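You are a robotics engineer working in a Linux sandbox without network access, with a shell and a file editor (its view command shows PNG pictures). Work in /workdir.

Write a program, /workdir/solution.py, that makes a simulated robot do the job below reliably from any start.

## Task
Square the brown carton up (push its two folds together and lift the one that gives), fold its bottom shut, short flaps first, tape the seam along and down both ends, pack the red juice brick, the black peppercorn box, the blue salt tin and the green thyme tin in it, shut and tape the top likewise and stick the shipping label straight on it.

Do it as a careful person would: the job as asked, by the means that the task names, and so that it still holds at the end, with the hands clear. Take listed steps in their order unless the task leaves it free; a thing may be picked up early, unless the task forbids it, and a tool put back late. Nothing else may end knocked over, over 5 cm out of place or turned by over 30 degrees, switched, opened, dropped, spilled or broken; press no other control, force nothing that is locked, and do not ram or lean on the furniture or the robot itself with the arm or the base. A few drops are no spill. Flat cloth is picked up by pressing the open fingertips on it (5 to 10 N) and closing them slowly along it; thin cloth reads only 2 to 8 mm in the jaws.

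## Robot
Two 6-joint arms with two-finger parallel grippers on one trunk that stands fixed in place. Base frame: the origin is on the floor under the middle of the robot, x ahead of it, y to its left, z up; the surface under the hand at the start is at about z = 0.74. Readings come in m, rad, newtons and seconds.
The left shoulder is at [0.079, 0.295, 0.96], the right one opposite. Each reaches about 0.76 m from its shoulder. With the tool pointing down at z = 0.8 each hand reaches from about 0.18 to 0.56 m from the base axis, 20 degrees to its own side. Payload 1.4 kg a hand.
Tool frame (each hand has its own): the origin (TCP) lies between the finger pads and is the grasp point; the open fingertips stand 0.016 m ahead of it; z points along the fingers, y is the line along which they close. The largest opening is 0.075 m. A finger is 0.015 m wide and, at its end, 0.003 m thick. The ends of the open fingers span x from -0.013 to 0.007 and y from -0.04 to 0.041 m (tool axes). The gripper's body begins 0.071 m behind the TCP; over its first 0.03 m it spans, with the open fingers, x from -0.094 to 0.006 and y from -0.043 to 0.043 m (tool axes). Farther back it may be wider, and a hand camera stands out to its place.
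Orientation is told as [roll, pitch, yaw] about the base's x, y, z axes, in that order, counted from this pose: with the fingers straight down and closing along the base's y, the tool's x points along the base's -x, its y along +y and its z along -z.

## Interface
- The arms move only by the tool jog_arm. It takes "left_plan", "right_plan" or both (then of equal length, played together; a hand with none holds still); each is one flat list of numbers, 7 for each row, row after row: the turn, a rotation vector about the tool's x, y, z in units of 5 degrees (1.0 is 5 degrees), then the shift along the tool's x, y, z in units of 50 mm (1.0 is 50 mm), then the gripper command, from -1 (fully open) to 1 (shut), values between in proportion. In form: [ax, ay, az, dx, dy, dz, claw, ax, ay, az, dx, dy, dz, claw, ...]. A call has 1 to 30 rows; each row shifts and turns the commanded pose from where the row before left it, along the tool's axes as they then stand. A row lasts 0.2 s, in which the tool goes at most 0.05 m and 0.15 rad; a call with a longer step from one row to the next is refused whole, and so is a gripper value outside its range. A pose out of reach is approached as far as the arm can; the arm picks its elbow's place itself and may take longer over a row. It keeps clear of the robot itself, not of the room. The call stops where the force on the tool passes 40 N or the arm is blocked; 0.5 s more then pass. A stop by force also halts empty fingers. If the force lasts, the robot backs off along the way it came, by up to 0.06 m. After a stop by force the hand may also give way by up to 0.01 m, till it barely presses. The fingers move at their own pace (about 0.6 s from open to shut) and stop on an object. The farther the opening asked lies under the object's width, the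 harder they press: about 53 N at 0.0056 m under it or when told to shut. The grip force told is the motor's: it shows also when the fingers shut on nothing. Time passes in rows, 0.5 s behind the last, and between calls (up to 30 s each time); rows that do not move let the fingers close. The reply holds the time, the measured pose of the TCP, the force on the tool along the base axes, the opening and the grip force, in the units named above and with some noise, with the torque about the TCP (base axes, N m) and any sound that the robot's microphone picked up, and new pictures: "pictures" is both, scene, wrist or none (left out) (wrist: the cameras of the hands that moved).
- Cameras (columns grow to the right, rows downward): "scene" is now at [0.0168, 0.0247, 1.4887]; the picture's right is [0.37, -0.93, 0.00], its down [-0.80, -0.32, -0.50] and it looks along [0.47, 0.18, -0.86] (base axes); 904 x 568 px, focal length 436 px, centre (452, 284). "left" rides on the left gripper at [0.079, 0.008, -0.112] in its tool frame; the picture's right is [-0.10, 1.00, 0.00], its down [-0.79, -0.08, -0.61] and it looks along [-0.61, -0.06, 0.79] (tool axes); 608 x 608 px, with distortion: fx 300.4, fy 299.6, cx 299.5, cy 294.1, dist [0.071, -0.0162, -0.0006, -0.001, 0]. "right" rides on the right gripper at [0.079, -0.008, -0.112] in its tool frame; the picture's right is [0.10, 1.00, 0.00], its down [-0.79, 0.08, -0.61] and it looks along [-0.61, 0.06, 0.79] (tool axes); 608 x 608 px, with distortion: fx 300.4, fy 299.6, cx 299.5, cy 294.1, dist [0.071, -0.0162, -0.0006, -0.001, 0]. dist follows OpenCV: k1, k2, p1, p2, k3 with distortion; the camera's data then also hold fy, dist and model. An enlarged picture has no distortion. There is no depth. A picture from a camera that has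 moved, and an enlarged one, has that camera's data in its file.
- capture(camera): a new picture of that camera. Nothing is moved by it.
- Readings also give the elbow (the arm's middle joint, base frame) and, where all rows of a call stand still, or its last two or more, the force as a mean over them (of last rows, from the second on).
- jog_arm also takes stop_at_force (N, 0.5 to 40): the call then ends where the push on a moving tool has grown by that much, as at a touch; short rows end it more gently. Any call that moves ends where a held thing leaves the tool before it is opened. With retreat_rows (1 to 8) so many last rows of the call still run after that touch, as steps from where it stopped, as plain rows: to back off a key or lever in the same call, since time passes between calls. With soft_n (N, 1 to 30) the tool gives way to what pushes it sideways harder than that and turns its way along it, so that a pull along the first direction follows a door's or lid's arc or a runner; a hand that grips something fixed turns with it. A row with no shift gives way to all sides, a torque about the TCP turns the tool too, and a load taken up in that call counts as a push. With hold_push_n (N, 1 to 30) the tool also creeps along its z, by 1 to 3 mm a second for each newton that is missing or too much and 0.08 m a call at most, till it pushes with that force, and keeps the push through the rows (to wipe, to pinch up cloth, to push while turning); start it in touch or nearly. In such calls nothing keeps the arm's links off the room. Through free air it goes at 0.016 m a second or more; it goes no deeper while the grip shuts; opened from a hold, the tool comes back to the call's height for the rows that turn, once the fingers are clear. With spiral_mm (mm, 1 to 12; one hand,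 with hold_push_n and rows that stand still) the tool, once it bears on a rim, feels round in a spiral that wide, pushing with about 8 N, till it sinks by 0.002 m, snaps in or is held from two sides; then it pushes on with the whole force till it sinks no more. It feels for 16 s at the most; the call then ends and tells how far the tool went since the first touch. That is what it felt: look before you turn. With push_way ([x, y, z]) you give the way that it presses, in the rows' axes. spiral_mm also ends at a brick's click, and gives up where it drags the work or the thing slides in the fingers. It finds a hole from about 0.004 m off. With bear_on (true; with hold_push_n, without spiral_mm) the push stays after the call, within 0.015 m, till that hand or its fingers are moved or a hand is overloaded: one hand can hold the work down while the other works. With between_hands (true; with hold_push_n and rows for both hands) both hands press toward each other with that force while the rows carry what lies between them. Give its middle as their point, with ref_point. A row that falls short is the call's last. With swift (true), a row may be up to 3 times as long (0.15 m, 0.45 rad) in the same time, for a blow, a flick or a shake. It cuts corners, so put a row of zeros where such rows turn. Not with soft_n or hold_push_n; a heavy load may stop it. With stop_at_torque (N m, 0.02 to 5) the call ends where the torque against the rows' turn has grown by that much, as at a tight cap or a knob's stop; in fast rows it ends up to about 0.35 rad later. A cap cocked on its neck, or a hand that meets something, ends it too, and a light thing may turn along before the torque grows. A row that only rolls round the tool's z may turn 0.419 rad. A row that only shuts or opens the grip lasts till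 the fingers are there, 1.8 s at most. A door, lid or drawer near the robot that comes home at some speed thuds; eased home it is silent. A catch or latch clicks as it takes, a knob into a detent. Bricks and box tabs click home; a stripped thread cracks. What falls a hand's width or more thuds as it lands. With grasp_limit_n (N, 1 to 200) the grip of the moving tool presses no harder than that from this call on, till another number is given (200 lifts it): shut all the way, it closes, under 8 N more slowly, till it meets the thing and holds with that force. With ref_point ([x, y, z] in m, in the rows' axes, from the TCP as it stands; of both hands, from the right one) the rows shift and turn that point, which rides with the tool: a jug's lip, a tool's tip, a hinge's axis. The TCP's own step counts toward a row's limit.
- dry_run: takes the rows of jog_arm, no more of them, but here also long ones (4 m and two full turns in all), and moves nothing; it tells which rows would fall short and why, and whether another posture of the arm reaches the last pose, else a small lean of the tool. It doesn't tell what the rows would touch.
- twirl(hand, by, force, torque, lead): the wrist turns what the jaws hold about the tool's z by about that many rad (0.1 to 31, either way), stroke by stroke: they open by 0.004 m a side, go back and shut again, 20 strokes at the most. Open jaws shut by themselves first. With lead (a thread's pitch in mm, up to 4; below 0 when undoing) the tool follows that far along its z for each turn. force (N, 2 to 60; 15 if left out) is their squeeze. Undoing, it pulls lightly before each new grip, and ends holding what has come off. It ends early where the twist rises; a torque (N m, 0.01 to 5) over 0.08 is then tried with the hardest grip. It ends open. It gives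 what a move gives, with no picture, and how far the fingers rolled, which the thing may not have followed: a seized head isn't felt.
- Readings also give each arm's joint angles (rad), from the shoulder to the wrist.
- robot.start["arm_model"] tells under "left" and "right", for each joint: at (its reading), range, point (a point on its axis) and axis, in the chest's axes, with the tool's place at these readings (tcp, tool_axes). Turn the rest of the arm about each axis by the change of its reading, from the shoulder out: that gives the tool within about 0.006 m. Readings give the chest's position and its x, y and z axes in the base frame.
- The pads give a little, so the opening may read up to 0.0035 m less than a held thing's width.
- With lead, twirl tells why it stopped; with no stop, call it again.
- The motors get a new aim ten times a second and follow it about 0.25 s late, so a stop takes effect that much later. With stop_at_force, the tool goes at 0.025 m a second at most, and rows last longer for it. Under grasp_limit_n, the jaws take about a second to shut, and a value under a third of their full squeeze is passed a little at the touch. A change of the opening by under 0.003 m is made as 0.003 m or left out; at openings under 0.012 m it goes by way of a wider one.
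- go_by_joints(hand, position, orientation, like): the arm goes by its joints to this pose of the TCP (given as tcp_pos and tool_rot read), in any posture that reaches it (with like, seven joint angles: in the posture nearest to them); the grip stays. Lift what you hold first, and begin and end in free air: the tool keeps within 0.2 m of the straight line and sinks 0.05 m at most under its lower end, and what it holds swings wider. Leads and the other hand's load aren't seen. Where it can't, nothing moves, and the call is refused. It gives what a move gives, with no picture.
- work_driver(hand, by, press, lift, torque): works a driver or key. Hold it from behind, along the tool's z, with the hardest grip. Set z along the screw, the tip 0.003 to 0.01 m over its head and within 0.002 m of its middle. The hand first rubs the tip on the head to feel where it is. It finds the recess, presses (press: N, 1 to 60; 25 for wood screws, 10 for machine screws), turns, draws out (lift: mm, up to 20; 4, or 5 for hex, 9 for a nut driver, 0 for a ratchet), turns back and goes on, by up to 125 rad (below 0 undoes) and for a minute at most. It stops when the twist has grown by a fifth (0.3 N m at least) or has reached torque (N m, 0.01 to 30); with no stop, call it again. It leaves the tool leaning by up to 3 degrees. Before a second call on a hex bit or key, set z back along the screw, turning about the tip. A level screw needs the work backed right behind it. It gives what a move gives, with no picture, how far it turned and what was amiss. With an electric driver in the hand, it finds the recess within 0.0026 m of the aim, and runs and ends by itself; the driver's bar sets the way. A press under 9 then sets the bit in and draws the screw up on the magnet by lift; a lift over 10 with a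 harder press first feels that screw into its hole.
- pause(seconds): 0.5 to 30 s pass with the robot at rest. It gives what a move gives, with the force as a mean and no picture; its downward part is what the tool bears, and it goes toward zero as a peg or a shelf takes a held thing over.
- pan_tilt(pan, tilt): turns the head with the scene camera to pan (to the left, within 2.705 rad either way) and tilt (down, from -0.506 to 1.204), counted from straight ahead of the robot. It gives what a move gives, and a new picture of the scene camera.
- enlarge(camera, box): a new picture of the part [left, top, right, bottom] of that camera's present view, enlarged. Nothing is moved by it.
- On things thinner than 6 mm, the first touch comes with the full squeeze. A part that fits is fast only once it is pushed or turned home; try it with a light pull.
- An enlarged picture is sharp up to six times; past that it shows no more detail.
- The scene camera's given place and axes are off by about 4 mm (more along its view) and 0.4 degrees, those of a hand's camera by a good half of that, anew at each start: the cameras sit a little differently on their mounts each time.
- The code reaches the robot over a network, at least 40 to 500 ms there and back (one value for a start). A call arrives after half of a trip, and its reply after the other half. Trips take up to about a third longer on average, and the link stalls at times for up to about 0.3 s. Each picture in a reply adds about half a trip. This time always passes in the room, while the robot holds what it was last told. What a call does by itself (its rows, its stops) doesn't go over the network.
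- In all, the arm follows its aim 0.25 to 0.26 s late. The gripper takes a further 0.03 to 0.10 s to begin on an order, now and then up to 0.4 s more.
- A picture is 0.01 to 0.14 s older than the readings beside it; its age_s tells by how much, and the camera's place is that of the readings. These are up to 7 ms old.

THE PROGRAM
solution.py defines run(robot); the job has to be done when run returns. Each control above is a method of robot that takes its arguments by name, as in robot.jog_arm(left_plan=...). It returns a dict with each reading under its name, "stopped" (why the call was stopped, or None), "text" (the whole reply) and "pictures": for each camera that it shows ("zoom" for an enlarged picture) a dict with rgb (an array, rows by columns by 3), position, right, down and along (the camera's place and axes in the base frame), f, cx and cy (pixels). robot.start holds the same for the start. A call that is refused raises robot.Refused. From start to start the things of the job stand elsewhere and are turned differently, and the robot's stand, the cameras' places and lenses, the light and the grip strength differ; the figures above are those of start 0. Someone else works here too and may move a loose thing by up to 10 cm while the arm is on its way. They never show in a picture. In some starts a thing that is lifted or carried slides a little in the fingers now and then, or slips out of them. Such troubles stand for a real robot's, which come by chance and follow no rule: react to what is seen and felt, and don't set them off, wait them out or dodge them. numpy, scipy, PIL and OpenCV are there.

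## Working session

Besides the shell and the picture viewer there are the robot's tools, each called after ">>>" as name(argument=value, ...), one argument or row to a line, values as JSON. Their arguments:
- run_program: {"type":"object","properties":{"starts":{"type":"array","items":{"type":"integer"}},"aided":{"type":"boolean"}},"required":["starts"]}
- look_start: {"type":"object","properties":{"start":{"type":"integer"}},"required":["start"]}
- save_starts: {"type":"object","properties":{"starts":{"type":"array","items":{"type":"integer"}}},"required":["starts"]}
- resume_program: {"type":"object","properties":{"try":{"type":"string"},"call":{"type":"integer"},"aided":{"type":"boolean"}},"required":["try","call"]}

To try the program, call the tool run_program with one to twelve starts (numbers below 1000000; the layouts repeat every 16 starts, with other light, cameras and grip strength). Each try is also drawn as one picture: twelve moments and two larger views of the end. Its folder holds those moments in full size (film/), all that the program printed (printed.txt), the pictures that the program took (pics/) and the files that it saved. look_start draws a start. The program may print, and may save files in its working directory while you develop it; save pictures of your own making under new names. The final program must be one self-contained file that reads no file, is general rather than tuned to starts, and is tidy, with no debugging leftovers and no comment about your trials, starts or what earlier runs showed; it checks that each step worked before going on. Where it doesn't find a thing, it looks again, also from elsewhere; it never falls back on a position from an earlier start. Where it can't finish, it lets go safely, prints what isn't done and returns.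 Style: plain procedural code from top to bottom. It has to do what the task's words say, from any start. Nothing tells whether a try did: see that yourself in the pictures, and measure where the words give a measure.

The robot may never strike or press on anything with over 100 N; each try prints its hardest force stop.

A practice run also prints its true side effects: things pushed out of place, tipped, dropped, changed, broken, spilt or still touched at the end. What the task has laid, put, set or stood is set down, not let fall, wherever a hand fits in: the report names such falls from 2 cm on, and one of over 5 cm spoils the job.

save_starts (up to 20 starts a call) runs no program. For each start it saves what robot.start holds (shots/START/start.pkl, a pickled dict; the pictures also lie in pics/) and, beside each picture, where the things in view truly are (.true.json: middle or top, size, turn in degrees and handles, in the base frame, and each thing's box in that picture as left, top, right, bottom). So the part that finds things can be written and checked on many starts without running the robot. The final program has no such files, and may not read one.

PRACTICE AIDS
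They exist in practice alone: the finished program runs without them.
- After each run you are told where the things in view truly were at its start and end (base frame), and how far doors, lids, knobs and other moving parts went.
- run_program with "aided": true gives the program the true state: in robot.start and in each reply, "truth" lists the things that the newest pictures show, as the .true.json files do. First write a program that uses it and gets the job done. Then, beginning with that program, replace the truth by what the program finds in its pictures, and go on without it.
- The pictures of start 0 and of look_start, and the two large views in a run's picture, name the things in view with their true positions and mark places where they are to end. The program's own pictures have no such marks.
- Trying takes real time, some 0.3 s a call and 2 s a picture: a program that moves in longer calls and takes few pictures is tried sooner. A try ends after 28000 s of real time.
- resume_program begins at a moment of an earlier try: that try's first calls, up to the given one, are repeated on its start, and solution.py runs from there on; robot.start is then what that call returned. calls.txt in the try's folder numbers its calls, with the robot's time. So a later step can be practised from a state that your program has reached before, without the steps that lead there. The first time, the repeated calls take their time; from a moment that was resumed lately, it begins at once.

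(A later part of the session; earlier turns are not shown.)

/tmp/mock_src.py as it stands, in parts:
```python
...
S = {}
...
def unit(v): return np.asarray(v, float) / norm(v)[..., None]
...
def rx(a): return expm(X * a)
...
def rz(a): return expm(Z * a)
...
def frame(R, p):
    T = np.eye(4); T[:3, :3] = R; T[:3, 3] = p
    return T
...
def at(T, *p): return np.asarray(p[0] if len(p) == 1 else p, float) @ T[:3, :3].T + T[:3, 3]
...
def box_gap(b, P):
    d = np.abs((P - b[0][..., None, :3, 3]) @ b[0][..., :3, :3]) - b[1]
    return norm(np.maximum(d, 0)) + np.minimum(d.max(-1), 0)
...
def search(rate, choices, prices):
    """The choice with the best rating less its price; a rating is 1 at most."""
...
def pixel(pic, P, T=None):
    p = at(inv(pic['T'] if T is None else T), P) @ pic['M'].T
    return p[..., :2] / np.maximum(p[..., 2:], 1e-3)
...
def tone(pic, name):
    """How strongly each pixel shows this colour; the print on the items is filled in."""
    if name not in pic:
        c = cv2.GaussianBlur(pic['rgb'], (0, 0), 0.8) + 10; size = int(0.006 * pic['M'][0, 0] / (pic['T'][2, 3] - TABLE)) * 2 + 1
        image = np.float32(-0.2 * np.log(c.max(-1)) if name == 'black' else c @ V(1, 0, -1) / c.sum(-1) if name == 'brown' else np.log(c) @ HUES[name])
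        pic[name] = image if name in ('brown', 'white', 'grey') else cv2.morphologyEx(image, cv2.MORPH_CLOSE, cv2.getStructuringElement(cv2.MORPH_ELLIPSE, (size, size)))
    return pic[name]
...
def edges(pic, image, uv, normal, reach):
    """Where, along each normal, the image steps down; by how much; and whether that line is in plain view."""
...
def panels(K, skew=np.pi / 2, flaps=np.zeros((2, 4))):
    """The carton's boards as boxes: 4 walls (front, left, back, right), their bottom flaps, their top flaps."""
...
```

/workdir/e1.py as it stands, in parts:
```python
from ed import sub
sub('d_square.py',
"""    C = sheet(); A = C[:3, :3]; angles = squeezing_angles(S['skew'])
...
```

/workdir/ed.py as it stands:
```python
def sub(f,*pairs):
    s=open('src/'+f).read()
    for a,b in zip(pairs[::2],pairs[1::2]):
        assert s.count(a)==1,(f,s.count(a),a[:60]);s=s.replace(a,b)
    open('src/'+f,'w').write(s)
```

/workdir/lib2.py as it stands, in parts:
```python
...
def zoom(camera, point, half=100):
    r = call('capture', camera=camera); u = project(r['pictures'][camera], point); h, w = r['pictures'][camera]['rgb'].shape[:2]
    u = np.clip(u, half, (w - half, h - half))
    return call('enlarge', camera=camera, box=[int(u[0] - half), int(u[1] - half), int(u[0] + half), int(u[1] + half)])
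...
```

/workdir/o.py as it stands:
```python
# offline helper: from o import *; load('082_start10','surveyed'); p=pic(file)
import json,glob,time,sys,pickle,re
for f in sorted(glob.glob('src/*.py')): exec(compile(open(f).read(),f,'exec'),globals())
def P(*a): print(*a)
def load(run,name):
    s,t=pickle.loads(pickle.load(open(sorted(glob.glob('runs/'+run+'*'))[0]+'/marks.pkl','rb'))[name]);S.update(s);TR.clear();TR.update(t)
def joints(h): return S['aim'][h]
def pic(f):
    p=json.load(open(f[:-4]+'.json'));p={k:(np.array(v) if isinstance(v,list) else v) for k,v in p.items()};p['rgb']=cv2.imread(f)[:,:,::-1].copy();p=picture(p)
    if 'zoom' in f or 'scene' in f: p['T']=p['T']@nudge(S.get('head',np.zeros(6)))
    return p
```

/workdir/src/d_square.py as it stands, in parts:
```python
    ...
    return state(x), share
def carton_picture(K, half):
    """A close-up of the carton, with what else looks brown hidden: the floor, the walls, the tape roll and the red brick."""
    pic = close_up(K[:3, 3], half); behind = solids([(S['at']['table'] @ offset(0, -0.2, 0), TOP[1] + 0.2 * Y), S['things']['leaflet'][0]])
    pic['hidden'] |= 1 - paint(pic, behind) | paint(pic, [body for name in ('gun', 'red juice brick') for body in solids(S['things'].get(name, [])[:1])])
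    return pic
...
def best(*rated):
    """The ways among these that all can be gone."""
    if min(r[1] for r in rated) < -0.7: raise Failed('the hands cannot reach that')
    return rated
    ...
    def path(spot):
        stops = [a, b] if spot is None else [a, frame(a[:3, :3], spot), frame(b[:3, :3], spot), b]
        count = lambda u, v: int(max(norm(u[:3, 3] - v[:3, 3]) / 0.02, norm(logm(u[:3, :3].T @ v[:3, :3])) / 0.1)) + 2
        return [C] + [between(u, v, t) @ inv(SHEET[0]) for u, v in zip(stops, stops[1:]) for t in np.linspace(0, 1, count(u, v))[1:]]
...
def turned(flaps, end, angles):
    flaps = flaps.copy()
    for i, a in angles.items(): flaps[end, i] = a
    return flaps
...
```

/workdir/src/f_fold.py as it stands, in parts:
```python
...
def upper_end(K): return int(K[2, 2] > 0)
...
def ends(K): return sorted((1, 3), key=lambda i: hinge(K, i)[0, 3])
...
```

View /tmp/m.jpg

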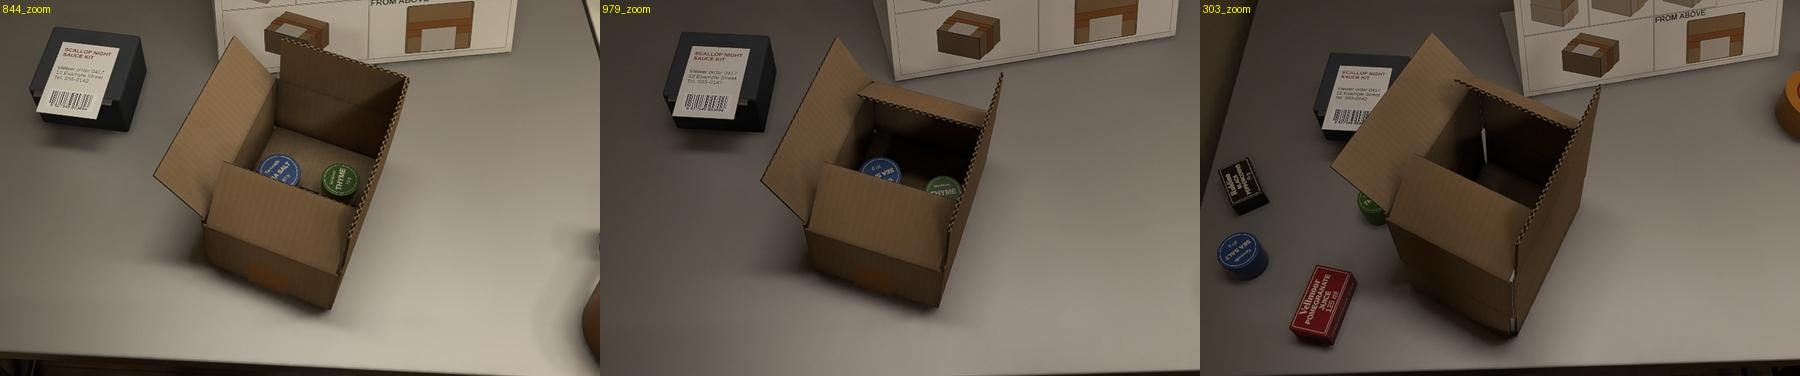

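```bash
cd /workdir && grep -a -A1 "== measured" runs/098_start20/log.txt | cut -c1-220 | sed -n '10,40p'; ls runs/098_start20/pics | sed -n '200,230p' | tr '\n' ' '; ls runs/098_start20/fit_*.jpg | tr '\n' ' ' | sed 's/runs.098_start20.//g' | cut -c1-900
```

```text
  == measured 0.85 front wall err [-1.  0. -0.] K [0.45  0.021 0.869] long axis 164.7 skew 76.4 [[1, 0, -49, 0], [1, -1, -1, 1]]
   T  ([0.414, -0.047, 0.869], -15.0, 90) bbf:-49 lw:77
--
  == measured 0.86 front wall err [-1.  0. -0.] K [ 0.41  -0.009  0.869] long axis 154.5 skew 81.8 [[1, 0, -51, 0], [1, -1, -1, 1]]
   T  ([0.368, -0.073, 0.869], -25.0, 90) bbf:-49 lw:82
--
  == measured 0.88 front wall err [-1.  0. -0.] K [ 0.414 -0.023  0.869] long axis 148.1 skew 87.1 [[-1, 45, -51, 1], [1, -1, -1, 1]]
   T  ([0.371, -0.086, 0.869], -32.0, 90) bbf:-49 lbf:55 lw:88
--
  == measured 0.89 front wall err [-1.  1. -0.] K [ 0.409 -0.017  0.869] long axis 148.3 skew 86.4 [[-2, 45, -50, 52], [1, -1, -1, 1]]
   T  ([0.366, -0.081, 0.869], -32.0, 90) bbf:-49 lbf:55 lw:87 rbf:47
--
  == measured 0.94 front wall err [-2. -0. -0.] K [ 0.409 -0.03   0.869] long axis 147.4 skew 86.7 [[-1, 87, 45, 86], [3, -1, -1, 1]]
   T  ([0.366, -0.092, 0.869], -33.0, 90) bbf:45 lbf:84 lw:87 rbf:89 rw:87
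--
  == measured 0.93 front wall err [-1. -1. -0.] K [ 0.406 -0.024  0.869] long axis 146.5 skew 88.9 [[47, 87, 39, 87], [1, -1, -1, 1]]
   T  ([0.364, -0.086, 0.869], -34.0, 90) bbf:40 fbf:47 lbf:87 lw:89 rbf:87 rw:89
--
  == measured 0.87 front wall err [-1. -0. -0.] K [ 0.4   -0.024  0.869] long axis 146.6 skew 89.4 [[90, 90, 85, 90], [2, -1, -1, 1]]
   T  ([0.358, -0.088, 0.869], -34.0, 90) fbf:90 lbf:90 rbf:90
--
  == measured 0.91 front wall err [-2. -1.  1.] K [0.368 0.019 0.849] long axis -109.8 skew 90.2 [[86, 89, 86, 90], [2, -1, 1, 1]]
   T  ([0.379, -0.056, 0.848], 96.0, 90) lbf:90 lw:90
--
  == measured 0.80 front wall err [-3.  1.  6.] K [ 0.429 -0.045  0.801] long axis 159.9 skew 90.3 [[86, 86, 77, 90], [3, 0, 8, 3]]
   T  ([0.458, 0.026, 0.795], -20.0, 90) 
--
  == measured 0.77 front wall err [-3.  0.  6.] K [ 0.43  -0.04   0.801] long axis 160.4 skew 90.1 [[86, 86, 76, 90], [-41, 0, 8, 3]]
   T  ([0.459, 0.032, 0.795], -20.0, 90) ftf:-45
--
  == measured 0.85 front wall err [-3.  0.  6.] K [ 0.43  -0.04   0.801] long axis 160.4 skew 89.9 [[86, 86, 76, 90], [-41, -54, 9, 4]]
576_scene.png 577_zoom.json 577_zoom.png 579_left.json 579_left.png 590_zoom.json 590_zoom.png 591_scene.json 591_scene.png 592_zoom.json 592_zoom.png 594_left.json 594_left.png 596_scene.json 596_scene.png 597_zoom.json 597_zoom.png 598_zoom.json 598_zoom.png 599_zoom.json 599_zoom.png 601_left.json 601_left.png 619_zoom.json 619_zoom.png 620_scene.json 620_scene.png 621_zoom.json 621_zoom.png 623_left.json 623_left.png fit_018_carton.jpg fit_048_carton.jpg fit_049_carton.jpg fit_079_carton.jpg fit_091_gun.jpg fit_107_gun.jpg fit_108.jpg fit_121.jpg fit_203.jpg fit_217.jpg fit_231.jpg fit_250.jpg fit_267.jpg fit_306.jpg fit_329.jpg fit_331_gun.jpg fit_333_gun.jpg fit_409.jpg fit_432.jpg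 fit_446.jpg fit_469.jpg fit_492.jpg fit_494_red.jpg fit_496_red.jpg fit_514.jpg fit_516_black.jpg fit_518_black.jpg fit_536.jpg fit_538_blue.jpg fit_540_blue.jpg fit_551.jpg fit_553_blue.jpg fit_556_blue.jpg fit_559_blue.jpg fit_560_blue.jpg fit_562_blue.jpg fit_580.jpg fit_582_green.jpg fit_584_green.jpg fit_602.jpg fit_625.jpg fit_642.jpg fit_659.jpg fit_698.jpg fit_726.jpg fit_728_gun.jpg fit_730_gun.jpg fit_806.jpg fit_808_gun.jpg fit_809_label.jpg fit_813_label.jpg fit_822_label.jpg fit_837.jpg fit_860.jpg fit_864_gun.jpg fit_880_gun.jpg 
```

```bash
cd /workdir && cp -r src old/src_098 && python - <<'E'
from ed import sub
sub('d_square.py','''def carton_picture(K, half):''','''RIM = np.array([(x, 1, 0, 1, 0, 0) for x in np.linspace(-0.9, 0.9, 20)] + [(x, y, 0, 0, 1, 0) for x in (-1, 1) for y in np.linspace(-0.5, 0.9, 7)])
def rim_shows(pic, boards, k):
    """How well the free rim of one board lies on steps in brightness, where the other boards don't hide it."""
    T, half = boards[k]; P = at(T, RIM[:, :3] * half); uv = pixel(pic, P); normal = unit(pixel(pic, P + 0.001 * RIM[:, 3:] @ T[:3, :3].T) - uv)[:, ::-1] * (1, -1)
    rays = P[:, None] + unit(pic['T'][:3, 3] - P)[:, None] * np.arange(0.005, 0.2, 0.004)[:, None]
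    free = np.min([box_gap(b, rays).min(1) for b in boards[:k] + boards[k + 1:]], 0) > 0.0005
    (_, one, clear), (_, two, _) = [edges(pic, tone(pic, 'white'), uv, way * normal, 5) for way in (1, -1)]
    return np.mean(free * clear * (np.minimum(np.maximum(one, two) / 0.04, 1) - 0.4))
def upper_flaps(pic, K, skew, flaps):
    """The angles near these at which the upper flaps' rims show best."""
    end = upper_end(K); angles = np.arange(-78, 95, 4) * D
    for i in (1, 3, 0, 2, 1, 3):
        scores = [rim_shows(pic, panels(K, skew, turned(flaps, end, {i: a})), 4 + 4 * end + i) - 0.08 * min(abs(a - flaps[end, i]) / (20 * D), 1) for a in angles]
        flaps = turned(flaps, end, {i: angles[np.argmax(scores)]})
    return flaps
def carton_picture(K, half):''')
E
cat > /tmp/fl.py <<'E'
from o import *
import ast
cases=[]
for run in sorted(glob.glob('runs/09[4-8]_start*')):
    L=open(run+'/log.txt',errors='ignore').read().split('\n'); fits=sorted(glob.glob(run+'/fit_???.jpg')+glob.glob(run+'/fit_????.jpg'),key=lambda f:int(re.findall(r'\d+',f)[-1]))
    ms=[(l,L[i+1]) for i,l in enumerate(L) if '== measured' in l]
    if len(ms)!=len(fits): print('skip',run,len(ms),len(fits)); continue
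    for (l,t),f in zip(ms,fits):
        n=int(re.findall(r'\d+',f)[-1]); p=run+'/pics/%03d_zoom.png'%n
        m=re.search(r'measured ([\d.]+).*K \[(.*?)\] long axis ([-\d.]+) skew ([-\d.]+) (.*)',l); K=np.array(m[2].split(),float)
        if not os.path.exists(p) if 'os' in globals() else not glob.glob(p): continue
        end=0 if abs(K[2]-0.869)<0.004 else 1 if K[2]<0.81 and K[2]>0.79 and ast.literal_eval(m[5])[0][0]>60 else None
        if end is None: continue
        tr={k:float(v) for k,v in re.findall(r'(\w+):(-?\d+)',t)}
        cases.append((run,p,float(m[1]),frame(rz(float(m[3])*D)@rx(np.pi*(1-end)),K),float(m[4])*D,np.array(ast.literal_eval(m[5]))*D,[tr.get(a+'bt'[end]+'f') for a in 'flbr']))
pickle.dump(cases,open('/tmp/cases.pkl','wb')); print(len(cases))
E
python /tmp/fl.py 2>&1 || (cp /tmp/fl.py fl_.py; python fl_.py)
```

```text
21
```

```bash
cd /workdir && ls runs | tail -32 | tr '\n' ' '; cp /tmp/fl.py fl_.py; sed -i "s/runs\/09\[4-8\]_start/runs\/09[1-8]_start/" fl_.py; python fl_.py; ls runs/098_start17/fit_*.jpg | tail -3;  ls runs/098_start17/pics | tail -5; ls runs/098_start16/pics | tail -5; ls runs/098_start16/fit_*.jpg | tail -3
```

```text
091_start21 091_start22 091_start30 092_start16 092_start17 092_start20 092_start21 092_start30 093_start0 093_start1 094_start16 094_start17 094_start20 094_start21 094_start30 095_start17 096_start16 096_start17 096_start20 096_start21 096_start22 096_start30 097_start16 097_start17 097_start20 097_start21 097_start30 098_start16 098_start17 098_start20 098_start21 098_start30 28
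runs/098_start17/fit_777.jpg
runs/098_start17/fit_788.jpg
runs/098_start17/fit_804.jpg
843_zoom.png
844_zoom.json
844_zoom.png
845_scene.json
845_scene.png
966_scene.png
979_zoom.json
979_zoom.png
980_scene.json
980_scene.png
runs/098_start16/fit_921.jpg
runs/098_start16/fit_935.jpg
runs/098_start16/fit_960.jpg
```

```bash
cd /workdir && python - <<'E'
s=open('fl_.py').read()
s=s.replace("    for (l,t),f in zip(ms,fits):\n","    zs=sorted(glob.glob(run+'/pics/*zoom.png')); small=lambda f:cv2.resize(cv2.imread(f)[:,:,1:],(90,56),interpolation=cv2.INTER_AREA).astype(float); Zs=np.array([small(z) for z in zs])\n    for (l,t),f in zip(ms,fits):\n")
s=s.replace("p=run+'/pics/%03d_zoom.png'%n","p=zs[np.abs(Zs-small(f)).mean((1,2,3)).argmin()]").replace("09[1-8]","09[4-8]")
open('fl_.py','w').write(s)
E
python fl_.py; cat > fl2.py <<'E'
from o import *
cases=pickle.load(open('/tmp/cases.pkl','rb')); bad=0;errs=[]; last=None
for run,p,share,K,skew,flaps,tr in cases:
    if share<0.6: continue
    if run!=last: s,t=pickle.loads(list(pickle.load(open(run+'/marks.pkl','rb')).values())[0]);S.update(s);last=run
    pc=pic(p); end=upper_end(K); t0=time.time(); f=upper_flaps(pc,K,skew,flaps)[end]/D
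    tr=np.array([0 if a is None else a for a in tr]); e=np.abs(f-tr); e0=np.abs(flaps[end]/D-tr)
    errs.append((e,e0))
    if e.max()>12 or e0.max()>12: print(p[5:],share,'true',tr.astype(int),'old',np.round(flaps[end]/D).astype(int),'new',np.round(f).astype(int),'%.1f'%(time.time()-t0))
errs=np.array(errs);print(len(errs),np.median(errs,0))
E
python fl2.py
```

```text
264
094_start16/pics/285_zoom.png 0.81 true [0 0 0 0] old [ -2  43 -47   0] new [ -2 -22 -46   2] 0.5
094_start16/pics/303_zoom.png 0.82 true [ 0 50  0 45] old [ -2  43 -46  43] new [ -2 -18 -46  46] 0.5
094_start16/pics/342_zoom.png 0.61 true [ 0 69 14 88] old [ -2  43 -48  43] new [-2 50 14 86] 0.5
094_start16/pics/410_zoom.png 0.65 true [ 0 70 14 88] old [ -2  43 -49  43] new [-2 74 14 82] 0.5
094_start16/pics/424_zoom.png 0.66 true [ 0 70  0 88] old [ -2  43 -50  44] new [-2 74 14 38] 0.5
094_start16/pics/438_zoom.png 0.66 true [ 0 70  0 88] old [ -2  43 -51  45] new [-2 74 14 82] 0.5
094_start16/pics/452_zoom.png 0.66 true [ 0 70  0 88] old [ -2  43 -51  46] new [-2 74 14 82] 0.5
094_start16/pics/477_zoom.png 0.66 true [ 0 69 14 88] old [ -2  43 -52  47] new [-2 58 14 90] 0.5
094_start16/pics/491_zoom.png 0.67 true [ 0 69  0 88] old [ -2  43 -52  48] new [-2 58 14 90] 0.5
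094_start16/pics/505_zoom.png 0.66 true [ 0 69  0 88] old [ -2  43 -52  49] new [-2 58 14 90] 0.5
094_start16/pics/519_zoom.png 0.66 true [ 0 69  0 88] old [ -2  43 -53  50] new [-2 58 14 90] 0.5
094_start16/pics/543_zoom.png 0.63 true [ 0 70  0 79] old [ -2  43 -54  50] new [-2 74 10 74] 0.5
094_start17/pics/445_zoom.png 0.83 true [ 0 76 21 88] old [ 0 86 32 86] new [-2 38 22 86] 0.5
094_start17/pics/470_zoom.png 0.73 true [ 0 87 12  0] old [-1 86 31 86] new [-2 90 14 66] 0.5
094_start17/pics/487_zoom.png 0.62 true [ 0 87 12 66] old [-4 86 38 87] new [-6 30 14 42] 0.5
094_start17/pics/504_zoom.png 0.66 true [ 0 87 12 66] old [-5 86 42 87] new [-6 86 14 42] 0.5
094_start17/pics/521_zoom.png 0.68 true [ 0 87 12 66] old [-6 86 40 87] new [ -6 -26  14  66] 0.5
094_start17/pics/561_zoom.png 0.65 true [ 0 82 10 67] old [-1 86 36 86] new [-2 86 10 66] 0.5
094_start17/pics/578_zoom.png 0.64 true [ 0 82 10 67] old [-8 86 44 86] new [-10 -26  18  42] 0.5
094_start17/pics/595_zoom.png 0.6 true [ 0 79  9 67] old [-6 86 46 86] new [-6 82 14 38] 0.5
094_start17/pics/695_zoom.png 0.84 true [ 0 76  7  0] old [-1 86  9 85] new [ 2 82 10 58] 0.5
096_start16/pics/293_zoom.png 0.64 true [0 0 0 0] old [-32 -11 -28  15] new [-34  -6 -26   2] 0.5
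096_start17/pics/329_zoom.png 0.83 true [  0  49 -44   0] old [  7  43 -45   1] new [  2 -26 -46  -2] 0.5
096_start17/pics/383_zoom.png 0.83 true [ 0 81 33 88] old [-1 86 33 86] new [-2 46 34 38] 0.5
096_start17/pics/406_zoom.png 0.77 true [19 84 28  0] old [19 86 27 85] new [18 86 26 86] 0.5
096_start17/pics/420_zoom.png 0.82 true [18 84 28 84] old [18 86 28 85] new [ 18 -26  26  86] 0.5
096_start17/pics/437_zoom.png 0.79 true [18 85 31  0] old [18 86 30 85] new [18 86 30 86] 0.5
096_start17/pics/451_zoom.png 0.81 true [18 84 30 85] old [18 86 30 85] new [ 18 -26  30  86] 0.5
096_start17/pics/468_zoom.png 0.79 true [20 85 31  0] old [21 86 30 84] new [18 86 30 82] 0.5
096_start17/pics/482_zoom.png 0.82 true [21 84 31 85] old [21 86 30 84] new [ 22 -26  30  38] 0.5
096_start17/pics/499_zoom.png 0.79 true [21 85 31  0] old [21 86 30 84] new [22 82 30 82] 0.5
096_start20/pics/352_zoom.png 0.9 true [ 0 78 13  0] old [ 1 86 14 86] new [ 2 82 14 78] 0.5
096_start20/pics/366_zoom.png 0.89 true [ 2 79 14  0] old [ 2 86 15 85] new [ 2 82 14 82] 0.5
096_start20/pics/394_zoom.png 0.92 true [ 4 79 15  0] old [ 4 86 15 85] new [ 6 82 14 82] 0.5
096_start20/pics/422_zoom.png 0.92 true [ 5 79 15  0] old [ 5 86 15 84] new [ 6 78 14 82] 0.5
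096_start21/pics/311_zoom.png 0.81 true [  0  51 -44   0] old [ -2  43 -45  43] new [ -2  46 -46  34] 0.5
096_start21/pics/349_zoom.png 0.83 true [ 0 78 25  0] old [-1 86 25 86] new [-2 82 26 90] 0.5
096_start21/pics/366_zoom.png 0.83 true [ 3 80 16  0] old [ 3 86 16 86] new [ 2 82 14 82] 0.5
096_start21/pics/380_zoom.png 0.82 true [ 2 80 16  0] old [ 2 86 16 85] new [ 2 82 14 82] 0.5
096_start21/pics/394_zoom.png 0.82 true [ 6 81 18  0] old [ 6 86 18 85] new [  6 -18  18  82] 0.5
096_start21/pics/408_zoom.png 0.81 true [ 5 81 17  0] old [ 5 86 18 85] new [  6 -22  18  82] 0.5
096_start21/pics/422_zoom.png 0.82 true [ 8 81 17  0] old [ 8 86 18 85] new [ 10 -22  18  82] 0.5
096_start21/pics/436_zoom.png 0.81 true [ 8 81 17  0] old [ 7 86 17 85] new [ 6 86 18 82] 0.5
096_start21/pics/450_zoom.png 0.82 true [ 9 81 17  0] old [ 8 86 18 85] new [10 86 18 82] 0.5
096_start22/pics/302_zoom.png 0.94 true [  0  59 -45  59] old [ -2  92 -45  92] new [ -2  42 -46  58] 0.5
096_start22/pics/335_zoom.png 0.96 true [  0  63 -20  59] old [ -2  92 -20  92] new [ -2  54 -18  58] 0.5
096_start22/pics/349_zoom.png 0.96 true [  0  63 -20  59] old [ -1  92 -20  90] new [ -2  54 -22  58] 0.5
096_start22/pics/380_zoom.png 0.97 true [ 0 65 -3 60] old [-1 92 -3 92] new [-2 74 -2 58] 0.5
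096_start22/pics/394_zoom.png 0.96 true [ 0 65 -3 60] old [-2 92 -3 90] new [-2 54 -2 58] 0.5
096_start22/pics/428_zoom.png 0.97 true [ 0 82 34 88] old [-2 86 34 86] new [-2 46 34 86] 0.5
096_start22/pics/448_zoom.png 0.96 true [16 86 33  0] old [16 86 33 86] new [18 78 34 86] 0.5
096_start22/pics/479_zoom.png 0.95 true [17 85 32  0] old [16 86 33 85] new [14 86 34 86] 0.5
096_start22/pics/510_zoom.png 0.96 true [20 85 33  0] old [19 86 33 85] new [18 86 34 86] 0.5
096_start22/pics/541_zoom.png 0.96 true [20 85 33  0] old [20 86 33 85] new [18 86 34 86] 0.5
096_start30/pics/266_zoom.png 0.85 true [0 0 0 0] old [  1   2 -48   2] new [  2   2 -50  -2] 0.5
096_start30/pics/298_zoom.png 0.9 true [ 0 49  0  0] old [ -2  43 -47   2] new [ -2 -26 -46   2] 0.5
096_start30/pics/316_zoom.png 0.92 true [  0  49 -47   0] old [ -2  43 -47  43] new [ -2 -22 -46  46] 0.5
096_start30/pics/354_zoom.png 0.96 true [0 0 0 0] old [-2 86 23 86] new [-2 54 22 90] 0.5
096_start30/pics/368_zoom.png 0.95 true [ 0 78 14  0] old [ 1 86 14 85] new [ 2 82 14 82] 0.5
096_start30/pics/382_zoom.png 0.94 true [ 0  0 14  0] old [ 0 86 14 85] new [-2 82 14 82] 0.5
096_start30/pics/396_zoom.png 0.91 true [ 4 79 15  0] old [ 3 86 15 84] new [ 2 82 14 82] 0.5
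096_start30/pics/410_zoom.png 0.94 true [ 3  0 15  0] old [ 2 86 15 84] new [ 2 82 14 82] 0.5
096_start30/pics/424_zoom.png 0.92 true [ 5 80 16  0] old [ 4 86 16 84] new [ 6 82 14 82] 0.5
096_start30/pics/438_zoom.png 0.94 true [4 0 0 0] old [ 3 86 16 83] new [ 2 82 14 78] 0.5
096_start30/pics/452_zoom.png 0.91 true [ 6 80  0  0] old [ 5 86 16 83] new [ 6 78 14 82] 0.5
097_start16/pics/300_zoom.png 0.8 true [ 0 51  0  0] old [ -2  45 -47   0] new [ -2 -22 -46   2] 0.5
097_start16/pics/318_zoom.png 0.81 true [ 0 51  0 45] old [ -2  45 -46  49] new [ -2 -18 -46  46] 0.5
097_start16/pics/349_zoom.png 0.84 true [ 0  0  0 58] old [ -2  92 -41  91] new [ -2 -22 -42  58] 0.5
097_start16/pics/382_zoom.png 0.87 true [ 0  0  0 59] old [ -2  92 -16  91] new [ -2 -18 -18  58] 0.5
097_start16/pics/396_zoom.png 0.78 true [ 0  0  0 59] old [ -2  92 -16  90] new [ -2 -22 -18  58] 0.5
097_start16/pics/436_zoom.png 0.9 true [ 0 76 20 88] old [-1 87 20 87] new [-2 82 18 38] 0.5
097_start16/pics/450_zoom.png 0.79 true [0 0 0 0] old [-2 87 20 86] new [ -2 -22  18  86] 0.5
097_start16/pics/487_zoom.png 0.91 true [ 0 76 21 88] old [-1 87 20 86] new [-2 46 18 90] 0.5
097_start17/pics/265_zoom.png 0.83 true [  0  48 -46   0] old [  7  45 -46   1] new [  2 -26 -46  -2] 0.5
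097_start17/pics/314_zoom.png 0.81 true [ 0 59 -9 47] old [-1 92 -9 92] new [ -2  54 -10  46] 0.5
097_start17/pics/328_zoom.png 0.83 true [ 0 58 -9 47] old [-1 92 -9 91] new [ -2  50 -10  46] 0.5
097_start17/pics/354_zoom.png 0.93 true [  0  59 -14  51] old [ -2  92 -14  92] new [ -2  50 -14  50] 0.5
097_start17/pics/368_zoom.png 0.83 true [  0  58 -14  51] old [ -1  92 -14  91] new [ -2  46 -14  50] 0.5
097_start17/pics/394_zoom.png 0.9 true [  0  64 -10  57] old [-2 92 -9 92] new [ -2  54 -10  54] 0.5
097_start17/pics/408_zoom.png 0.84 true [  0  64 -10  57] old [-2 92 -9 92] new [ -2  54 -10  54] 0.5
097_start17/pics/451_zoom.png 0.91 true [ 0 81 15 78] old [-2 92 15 91] new [-2 82 14 74] 0.5
097_start20/pics/263_zoom.png 0.85 true [  0  51 -46   0] old [ -1  45 -48   1] new [ -2 -22 -46  -2] 0.5
097_start20/pics/325_zoom.png 0.97 true [ 0 69 14 88] old [-1 87 14 87] new [-2 70 14 86] 0.5
097_start20/pics/339_zoom.png 0.91 true [ 0 69 14 88] old [-1 87 14 86] new [-2 78 14 90] 0.5
097_start20/pics/377_zoom.png 0.93 true [ 0 84 45 89] old [-1 87 45 86] new [-2 70 46 82] 0.5
097_start20/pics/476_zoom.png 0.86 true [90 90  0 90] old [90 90 84 90] new [-10 -18  22  34] 0.5
097_start20/pics/487_zoom.png 0.87 true [90 90  0 90] old [90 90 84 89] new [-10 -18  26  34] 0.5
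097_start20/pics/573_zoom.png 0.83 true [-44   0   0   0] old [-40 -53   9   4] new [-42 -54   2   2] 0.5
097_start20/pics/595_zoom.png 0.84 true [0 0 0 0] old [-40 -53   9   4] new [-42 -54   2   2] 0.5
097_start20/pics/610_zoom.png 0.84 true [-44   0   0   0] old [-40 -53   9   4] new [-42 -54   2   2] 0.5
097_start20/pics/639_zoom.png 0.84 true [0 0 0 0] old [-40 -53   9   4] new [-42 -54   2   2] 0.5
097_start20/pics/661_zoom.png 0.83 true [0 0 0 0] old [-40 -53   9   4] new [-42 -54   2   2] 0.5
097_start20/pics/683_zoom.png 0.83 true [0 0 0 0] old [-40 -53   9   4] new [-42 -54   2   2] 0.5
097_start20/pics/723_zoom.png 0.76 true [-44   0   0   0] old [-40  45   9   4] new [-42  38   2   2] 0.5
097_start20/pics/740_zoom.png 0.75 true [-44   0   0   0] old [-40  45   0  53] new [-42  46   2  42] 0.5
097_start20/pics/780_zoom.png 0.75 true [0 0 0 0] old [43 87  1 88] new [ 42 -22   2  82] 0.5
097_start20/pics/806_zoom.png 0.78 true [ 0  0 42  0] old [42 87 43 88] new [ 42 -22  42  86] 0.5
097_start20/pics/883_zoom.png 0.72 true [ 0  0 90  0] old [86 90 90 91] new [ 14 -22  -2  38] 0.5
097_start20/pics/898_zoom.png 0.72 true [ 0  0 90  0] old [86 90 90 91] new [ 14 -22  -2  38] 0.5
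097_start20/pics/942_zoom.png 0.71 true [ 0  0 90  0] old [86 90 90 91] new [ 14 -22  -2  38] 0.6
097_start20/pics/982_zoom.png 0.74 true [ 0  0 90  0] old [86 90 82 92] new [ 14 -22  -2  38] 0.5
097_start21/pics/311_zoom.png 0.81 true [  0  43 -45   0] old [ -2  45 -45  51] new [ -2 -22 -46  46] 0.5
097_start21/pics/355_zoom.png 0.81 true [ 0 72 16 88] old [-1 87 46 87] new [-2 46 14 34] 0.5
097_start21/pics/389_zoom.png 0.78 true [ 0 71 15  0] old [-3 87 15 92] new [-2 78 14 86] 0.5
097_start21/pics/403_zoom.png 0.82 true [ 0 68  7  0] old [ 1 87  8 92] new [  2 -22   6  66] 0.5
097_start21/pics/417_zoom.png 0.85 true [ 0 68  7  0] old [ 0 87  8 91] new [ 2 74  6 70] 0.5
097_start21/pics/430_zoom.png 0.81 true [ 0 66  7  0] old [ 0 87  7 91] new [  2 -22   6  70] 0.5
097_start21/pics/444_zoom.png 0.83 true [ 0 66  7  0] old [-1 87  7 90] new [-2 70  6 70] 0.5
097_start21/pics/457_zoom.png 0.82 true [ 0 65  6  0] old [ 0 87  7 90] new [  2 -18   6  66] 0.5
097_start21/pics/471_zoom.png 0.83 true [ 0 65  6  0] old [-1 87  7 89] new [-2 70  6 66] 0.5
097_start21/pics/484_zoom.png 0.8 true [ 0 63  6  0] old [ 0 87  6 89] new [  2 -18   6  66] 0.5
097_start30/pics/269_zoom.png 0.88 true [0 0 0 0] old [  0   1 -44   1] new [ -2   2 -46  -2] 0.5
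097_start30/pics/283_zoom.png 0.9 true [0 0 0 0] old [  0   1 -44   1] new [ -2   2 -46  -2] 0.5
097_start30/pics/301_zoom.png 0.91 true [ 0 50  0  0] old [ -1  45 -44   1] new [ -2  46 -46   2] 0.5
097_start30/pics/319_zoom.png 0.91 true [ 0 50  0 46] old [ -2  45 -44  50] new [ -2 -22 -46  46] 0.5
097_start30/pics/352_zoom.png 0.92 true [ 0  0  0 58] old [ -2  92 -42  92] new [ -2  62 -42  58] 0.5
097_start30/pics/396_zoom.png 0.96 true [ 0 73 18 88] old [-2 87 18 86] new [-2 82 18 86] 0.5
097_start30/pics/410_zoom.png 0.95 true [0 0 0 0] old [-2 87 18 85] new [ -2 -22  18  86] 0.5
097_start30/pics/453_zoom.png 0.92 true [ 0 76 21  0] old [-2 87 21 86] new [-2 78 18 86] 0.5
097_start30/pics/467_zoom.png 0.94 true [0 0 0 0] old [-2 87 21 85] new [-2 82 18 86] 0.5
097_start30/pics/507_zoom.png 0.95 true [ 0 76 21 88] old [ 0 87 20 87] new [-2 42 22 90] 0.5
098_start16/pics/268_zoom.png 0.81 true [0 0 0 0] old [  0   1 -47   0] new [  2   2 -46  -2] 0.5
098_start16/pics/286_zoom.png 0.81 true [0 0 0 0] old [  0  45 -47   0] new [ -2 -22 -46  -2] 0.5
098_start16/pics/304_zoom.png 0.82 true [ 0  0  0 47] old [ -1  45 -47  50] new [ -2 -22 -46  46] 0.5
098_start16/pics/336_zoom.png 0.84 true [ 0  0  0 57] old [  0  92 -38  92] new [  2 -22 -38  58] 0.5
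098_start16/pics/367_zoom.png 0.86 true [ 0  0  0 57] old [ -2  92 -38  92] new [ -2 -18 -38  54] 0.5
098_start16/pics/408_zoom.png 0.9 true [ 0  0  0 88] old [-1 87 40 86] new [ -2 -18  42  82] 0.5
098_start16/pics/432_zoom.png 0.89 true [46  0  0 86] old [46 87 32 87] new [ 46 -18  34  86] 0.5
098_start16/pics/538_zoom.png 0.93 true [52 87  0 87] old [51 87 47 87] new [ 50 -18  46  90] 0.5
098_start16/pics/556_zoom.png 0.88 true [51 87 47 87] old [51 87 47 87] new [ 54 -22  46 -34] 0.5
098_start16/pics/638_zoom.png 0.8 true [90 90 90 90] old [90 90 85 90] new [-10 -22  58 -50] 0.5
098_start16/pics/698_zoom.png 0.73 true [0 0 0 0] old [-38   1   6   3] new [-38  -2   2   2] 0.5
098_start16/pics/721_zoom.png 0.8 true [0 0 0 0] old [-38 -51   5   4] new [-42 -50   2   2] 0.5
098_start16/pics/743_zoom.png 0.82 true [0 0 0 0] old [-38 -51   5   4] new [-42 -50   2   2] 0.5
098_start16/pics/784_zoom.png 0.82 true [0 0 0 0] old [-38 -52   5   4] new [-42 -50   2   2] 0.5
098_start16/pics/806_zoom.png 0.82 true [0 0 0 0] old [-38 -52   6   4] new [-42 -50   2   2] 0.5
098_start16/pics/828_zoom.png 0.82 true [0 0 0 0] old [-38 -52   6   4] new [-42 -50   2   2] 0.5
098_start16/pics/851_zoom.png 0.74 true [0 0 0 0] old [-39   0   6   4] new [-42   6   2   2] 0.5
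098_start16/pics/868_zoom.png 0.76 true [0 0 0 0] old [-38  45   1   4] new [-42  46   2   2] 0.5
098_start16/pics/885_zoom.png 0.74 true [0 0 0 0] old [-38  45   0  53] new [-42  42   2  42] 0.5
098_start16/pics/915_zoom.png 0.75 true [0 0 0 0] old [-29  92   0  93] new [-30  50   2  50] 0.5
098_start16/pics/940_zoom.png 0.83 true [0 0 0 0] old [-29  92   0  93] new [-30 -22   2  54] 0.5
098_start16/pics/965_zoom.png 0.84 true [0 0 0 0] old [-29  92   0  93] new [-30  54   2  54] 0.5
098_start16/pics/979_zoom.png 0.77 true [0 0 0 0] old [-29  92   0  94] new [-30  54   2  50] 0.5
098_start16/pics/1004_zoom.png 0.85 true [0 0 0 0] old [-29  92   0  93] new [-30  54   2  54] 0.5
098_start17/pics/265_zoom.png 0.81 true [  0  50 -47   0] old [ 10  45 -47   1] new [  2 -26 -46  -2] 0.5
098_start17/pics/327_zoom.png 0.92 true [ 0 70 15 88] old [-2 87 17 87] new [-2 70 14 90] 0.5
098_start17/pics/341_zoom.png 0.81 true [ 0 70 15 88] old [-2 87 15 87] new [-2 74 14 90] 0.5
098_start17/pics/367_zoom.png 0.88 true [ 0 80  0 76] old [-2 92 14 92] new [-2 82 14 78] 0.5
098_start17/pics/381_zoom.png 0.8 true [ 0 80 13 76] old [-1 92 14 92] new [-2 82 14 78] 0.5
098_start17/pics/407_zoom.png 0.83 true [ 0 75 11 77] old [-2 92 12 92] new [-2 78 10 78] 0.5
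098_start17/pics/444_zoom.png 0.85 true [ 0 86 46 87] old [-1 87 45 87] new [ -2 -22  46  82] 0.6
098_start17/pics/467_zoom.png 0.84 true [46 87 45 87] old [46 87 44 87] new [ 46 -22  46  82] 0.6
098_start17/pics/546_zoom.png 0.79 true [90 90  0 90] old [82 90 84 89] new [ -2 -22  18  38] 0.6
098_start17/pics/607_zoom.png 0.72 true [0 0 0 0] old [-39   2   9   4] new [-42   2   2   2] 0.5
098_start17/pics/630_zoom.png 0.78 true [-44   0   0   0] old [-39 -48  10   4] new [-38 -46   2   2] 0.5
098_start17/pics/652_zoom.png 0.78 true [-44   0   0   0] old [-39 -48  11   4] new [-38 -46   2   2] 0.5
098_start17/pics/694_zoom.png 0.77 true [0 0 0 0] old [-39 -48  11   4] new [-38 -46   2   2] 0.6
098_start17/pics/716_zoom.png 0.78 true [-44   0   0   0] old [-39 -48  11   4] new [-38 -46   2   2] 0.5
098_start17/pics/731_zoom.png 0.78 true [-44   0   0   0] old [-39 -48  11   4] new [-38 -46   2   2] 0.5
098_start17/pics/760_zoom.png 0.78 true [0 0 0 0] old [-39 -48  11   4] new [-38 -46  -2   2] 0.6
098_start17/pics/806_zoom.png 0.71 true [-44   0   0   0] old [-39   0  12   4] new [-42  38   2   2] 0.6
098_start17/pics/817_zoom.png 0.7 true [-44   0   0   0] old [-39   0  12   4] new [-42  38   2   2] 0.6
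098_start17/pics/828_zoom.png 0.7 true [-44   0   0   0] old [-39   0  12   4] new [-42  38   2   2] 0.6
098_start17/pics/844_zoom.png 0.71 true [-44   0   0   0] old [-39   0  12   4] new [-42  38   2   2] 0.6
098_start20/pics/338_zoom.png 0.94 true [ 0 84 45 89] old [-1 87 45 86] new [ -2 -22  46  90] 0.6
098_start20/pics/362_zoom.png 0.93 true [47 87 40 87] old [47 87 39 87] new [ 46 -22  38  90] 0.6
098_start20/pics/445_zoom.png 0.87 true [90 90  0 90] old [90 90 85 90] new [-10 -18  22  34] 0.6
098_start20/pics/531_zoom.png 0.85 true [-45   0   0   0] old [-41 -54   9   4] new [-46 -54   2   2] 0.6
098_start20/pics/553_zoom.png 0.84 true [0 0 0 0] old [-41 -54   9   4] new [-46 -54   2   2] 0.5
098_start20/pics/575_zoom.png 0.84 true [0 0 0 0] old [-41 -54   9   4] new [-46 -54   2   2] 0.5
098_start20/pics/590_zoom.png 0.84 true [-45   0   0   0] old [-41 -54   9   4] new [-42 -54   2   2] 0.5
098_start20/pics/619_zoom.png 0.83 true [0 0 0 0] old [-41 -54   9   4] new [-42 -54   2   2] 0.5
098_start20/pics/641_zoom.png 0.84 true [0 0 0 0] old [-41 -54   9   4] new [-42 -54   2   2] 0.5
098_start20/pics/681_zoom.png 0.76 true [-45   0   0   0] old [-41  45   9   3] new [-42  38   2   2] 0.5
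098_start20/pics/698_zoom.png 0.76 true [-45   0   0   0] old [-40  45   0  53] new [-42  46   2  42] 0.5
098_start20/pics/738_zoom.png 0.76 true [0 0 0 0] old [43 87  1 88] new [ 42 -22   2  82] 0.5
098_start20/pics/766_zoom.png 0.75 true [ 0  0 42  0] old [41 87 43 88] new [ 42 -22  42  86] 0.5
098_start20/pics/847_zoom.png 0.73 true [ 0  0 90  0] old [87 90 90 91] new [ 18 -22  -6  38] 0.5
098_start20/pics/878_zoom.png 0.73 true [ 0  0 90  0] old [85 90 90 92] new [ 14 -22  -6  38] 0.5
098_start20/pics/901_zoom.png 0.73 true [ 0  0 90  0] old [85 90 90 93] new [ 18 -22  -6  38] 0.5
098_start21/pics/289_zoom.png 0.77 true [ 0 51  0  0] old [ -1  45 -45   1] new [ -2  54 -46   2] 0.5
098_start21/pics/307_zoom.png 0.81 true [  0  51 -44   0] old [ -1  45 -45  50] new [ -2  50 -46  50] 0.5
098_start21/pics/348_zoom.png 0.82 true [0 0 0 0] old [-1 87 44 86] new [ -2 -18  46  90] 0.5
098_start21/pics/372_zoom.png 0.82 true [47  0  0  0] old [48 87 41 87] new [ 46 -18  42  86] 0.5
098_start21/pics/477_zoom.png 0.77 true [48 87  0  0] old [55 87 48 87] new [ 50 -30  50  42] 0.5
098_start21/pics/495_zoom.png 0.8 true [48 87 48  0] old [49 87 47 87] new [ 50 -22  46  86] 0.5
098_start21/pics/597_zoom.png 0.78 true [90  0  0  0] old [90 90 84 90] new [-10 -22  58  34] 0.5
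098_start21/pics/658_zoom.png 0.77 true [0 0 0 0] old [  1   2 -38   1] new [  2  -2 -38   2] 0.5
098_start21/pics/681_zoom.png 0.79 true [0 0 0 0] old [  1   4 -37 -51] new [  2   2 -38 -54] 0.5
098_start21/pics/703_zoom.png 0.79 true [0 0 0 0] old [  2   4 -37 -51] new [  2   2 -38 -54] 0.5
098_start30/pics/302_zoom.png 0.91 true [  0  50 -45   0] old [ -2  45 -45   1] new [ -2 -22 -46   2] 0.5
098_start30/pics/320_zoom.png 0.94 true [  0  50 -45   0] old [ -2  45 -44  43] new [ -2  46 -46  42] 0.5
245 [[ 2. 11.  2.  2.]
 [ 2.  7.  1.  4.]]
```

```bash
cd /workdir && cat > fl2.py <<'E'
from o import *
cases=pickle.load(open('/tmp/cases.pkl','rb')); last=None; out={}
def rim2(pic, boards, k, key, th, reach):
    T, half = boards[k]; P = at(T, RIM[:, :3] * half); uv = pixel(pic, P); normal = unit(pixel(pic, P + 0.001 * RIM[:, 3:] @ T[:3, :3].T) - uv)[:, ::-1] * (1, -1)
    rays = P[:, None] + unit(pic['T'][:3, 3] - P)[:, None] * np.arange(0.005, 0.2, 0.004)[:, None]
    free = np.min([box_gap(b, rays).min(1) for b in boards[:k] + boards[k + 1:]], 0) > 0.0005
    (_, one, clear), (_, two, _) = [edges(pic, pic[key], uv, way * normal, reach) for way in (1, -1)]
    return np.mean(free * clear * (np.minimum(np.maximum(one, two) / th, 1) - 0.4))
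for run,p,share,K,skew,flaps,tr in cases:
    end=upper_end(K)
    if share<0.7 or flaps[end,[0,2]].max()>25*D: continue
    if run!=last: s,t=pickle.loads(list(pickle.load(open(run+'/marks.pkl','rb')).values())[0]);S.update(s);last=run
    pc=pic(p); pc['lum']=np.float32(np.log(cv2.GaussianBlur(pc['rgb'],(0,0),0.8).mean(-1)+10)); tone(pc,'white')
    for i in ends(K):
        a=flaps[end,i]/D
        if '098_start17' in p and end==1 and int(re.findall(r'\d+',p)[-1])>800 and i==1: a=39
        c=0 if a<-25 else 1 if a<25 else 2
        for key,th,reach in (('white',0.04,5),('lum',0.2,5),('lum',0.4,5),('lum',0.3,8)):
            sc=[max(rim2(pc,panels(K,skew,turned(flaps,end,{i:b*D})),4+4*end+i,key,th,reach) for b in bs) for bs in ((-56,-50,-44),(-4,0,4),(40,46,52))]
            out.setdefault((i==ends(K)[0],c,key,th,reach),[]).append(sc[c]-max(sc[:c]+sc[c+1:]))
for k,v in sorted(out.items()): print(k,len(v),np.round(np.percentile(v,[0,5,25,50]),2))
E
python fl2.py
```

```text
(False, 1, 'lum', 0.2, 5) 88 [0.24 0.3  0.41 0.44]
(False, 1, 'lum', 0.3, 8) 88 [0.13 0.29 0.37 0.4 ]
(False, 1, 'lum', 0.4, 5) 88 [0.25 0.34 0.45 0.48]
(False, 1, 'white', 0.04, 5) 88 [0.22 0.31 0.36 0.4 ]
(False, 2, 'lum', 0.2, 5) 90 [-0.39 -0.36 -0.21 -0.02]
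(False, 2, 'lum', 0.3, 8) 90 [-0.34 -0.28 -0.16  0.01]
(False, 2, 'lum', 0.4, 5) 90 [-0.41 -0.32 -0.2  -0.06]
(False, 2, 'white', 0.04, 5) 90 [-0.38 -0.35 -0.14  0.09]
(True, 0, 'lum', 0.2, 5) 27 [0.26 0.26 0.28 0.32]
(True, 0, 'lum', 0.3, 8) 27 [0.27 0.28 0.28 0.3 ]
(True, 0, 'lum', 0.4, 5) 27 [0.16 0.18 0.2  0.27]
(True, 0, 'white', 0.04, 5) 27 [0.2  0.2  0.23 0.25]
(True, 1, 'lum', 0.2, 5) 37 [0.25 0.3  0.39 0.59]
(True, 1, 'lum', 0.3, 8) 37 [0.33 0.34 0.37 0.52]
(True, 1, 'lum', 0.4, 5) 37 [0.2  0.22 0.34 0.7 ]
(True, 1, 'white', 0.04, 5) 37 [0.25 0.31 0.38 0.57]
(True, 2, 'lum', 0.2, 5) 114 [-0.16  0.19  0.31  0.43]
(True, 2, 'lum', 0.3, 8) 114 [0.11 0.16 0.31 0.39]
(True, 2, 'lum', 0.4, 5) 114 [-0.07  0.25  0.34  0.44]
(True, 2, 'white', 0.04, 5) 114 [-0.16  0.18  0.29  0.4 ]
```

```bash
cd /workdir && sed -i "s/for key,th,reach in .*/for key,th,reach in (('lum',0.3,8),):/; s/^            out.setdefault.*/            if sc[c]-max(sc[:c]+sc[c+1:])<0.05 and (i!=ends(K)[0]) and np.random.rand()<0.3: print(p[5:],round(a),tr[i],np.round(sc,2))/" fl2.py && python fl2.py
```

```text
096_start20/pics/338_zoom.png 86 88.0 [0.08 0.11 0.  ]
096_start20/pics/366_zoom.png 85 None [ 0.09  0.26 -0.03]
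096_start21/pics/349_zoom.png 86 None [0.12 0.12 0.04]
096_start21/pics/408_zoom.png 85 None [0.01 0.1  0.1 ]
096_start22/pics/302_zoom.png 92 59.0 [0.11 0.07 0.02]
096_start22/pics/335_zoom.png 92 59.0 [0.03 0.08 0.05]
096_start30/pics/396_zoom.png 84 None [0.18 0.03 0.02]
096_start30/pics/438_zoom.png 83 None [0.27 0.05 0.02]
096_start30/pics/452_zoom.png 83 None [0.18 0.08 0.04]
097_start16/pics/396_zoom.png 90 59.0 [ 0.08 -0.03 -0.05]
097_start16/pics/450_zoom.png 86 None [ 0.19  0.03 -0.08]
097_start16/pics/487_zoom.png 86 88.0 [ 0.    0.07 -0.04]
097_start17/pics/451_zoom.png 91 78.0 [0.2  0.11 0.11]
097_start21/pics/403_zoom.png 92 None [-0.08  0.27  0.08]
097_start21/pics/430_zoom.png 91 None [ 0.07  0.26 -0.01]
097_start30/pics/467_zoom.png 85 None [0.21 0.12 0.05]
098_start17/pics/367_zoom.png 92 76.0 [0.33 0.22 0.19]
```

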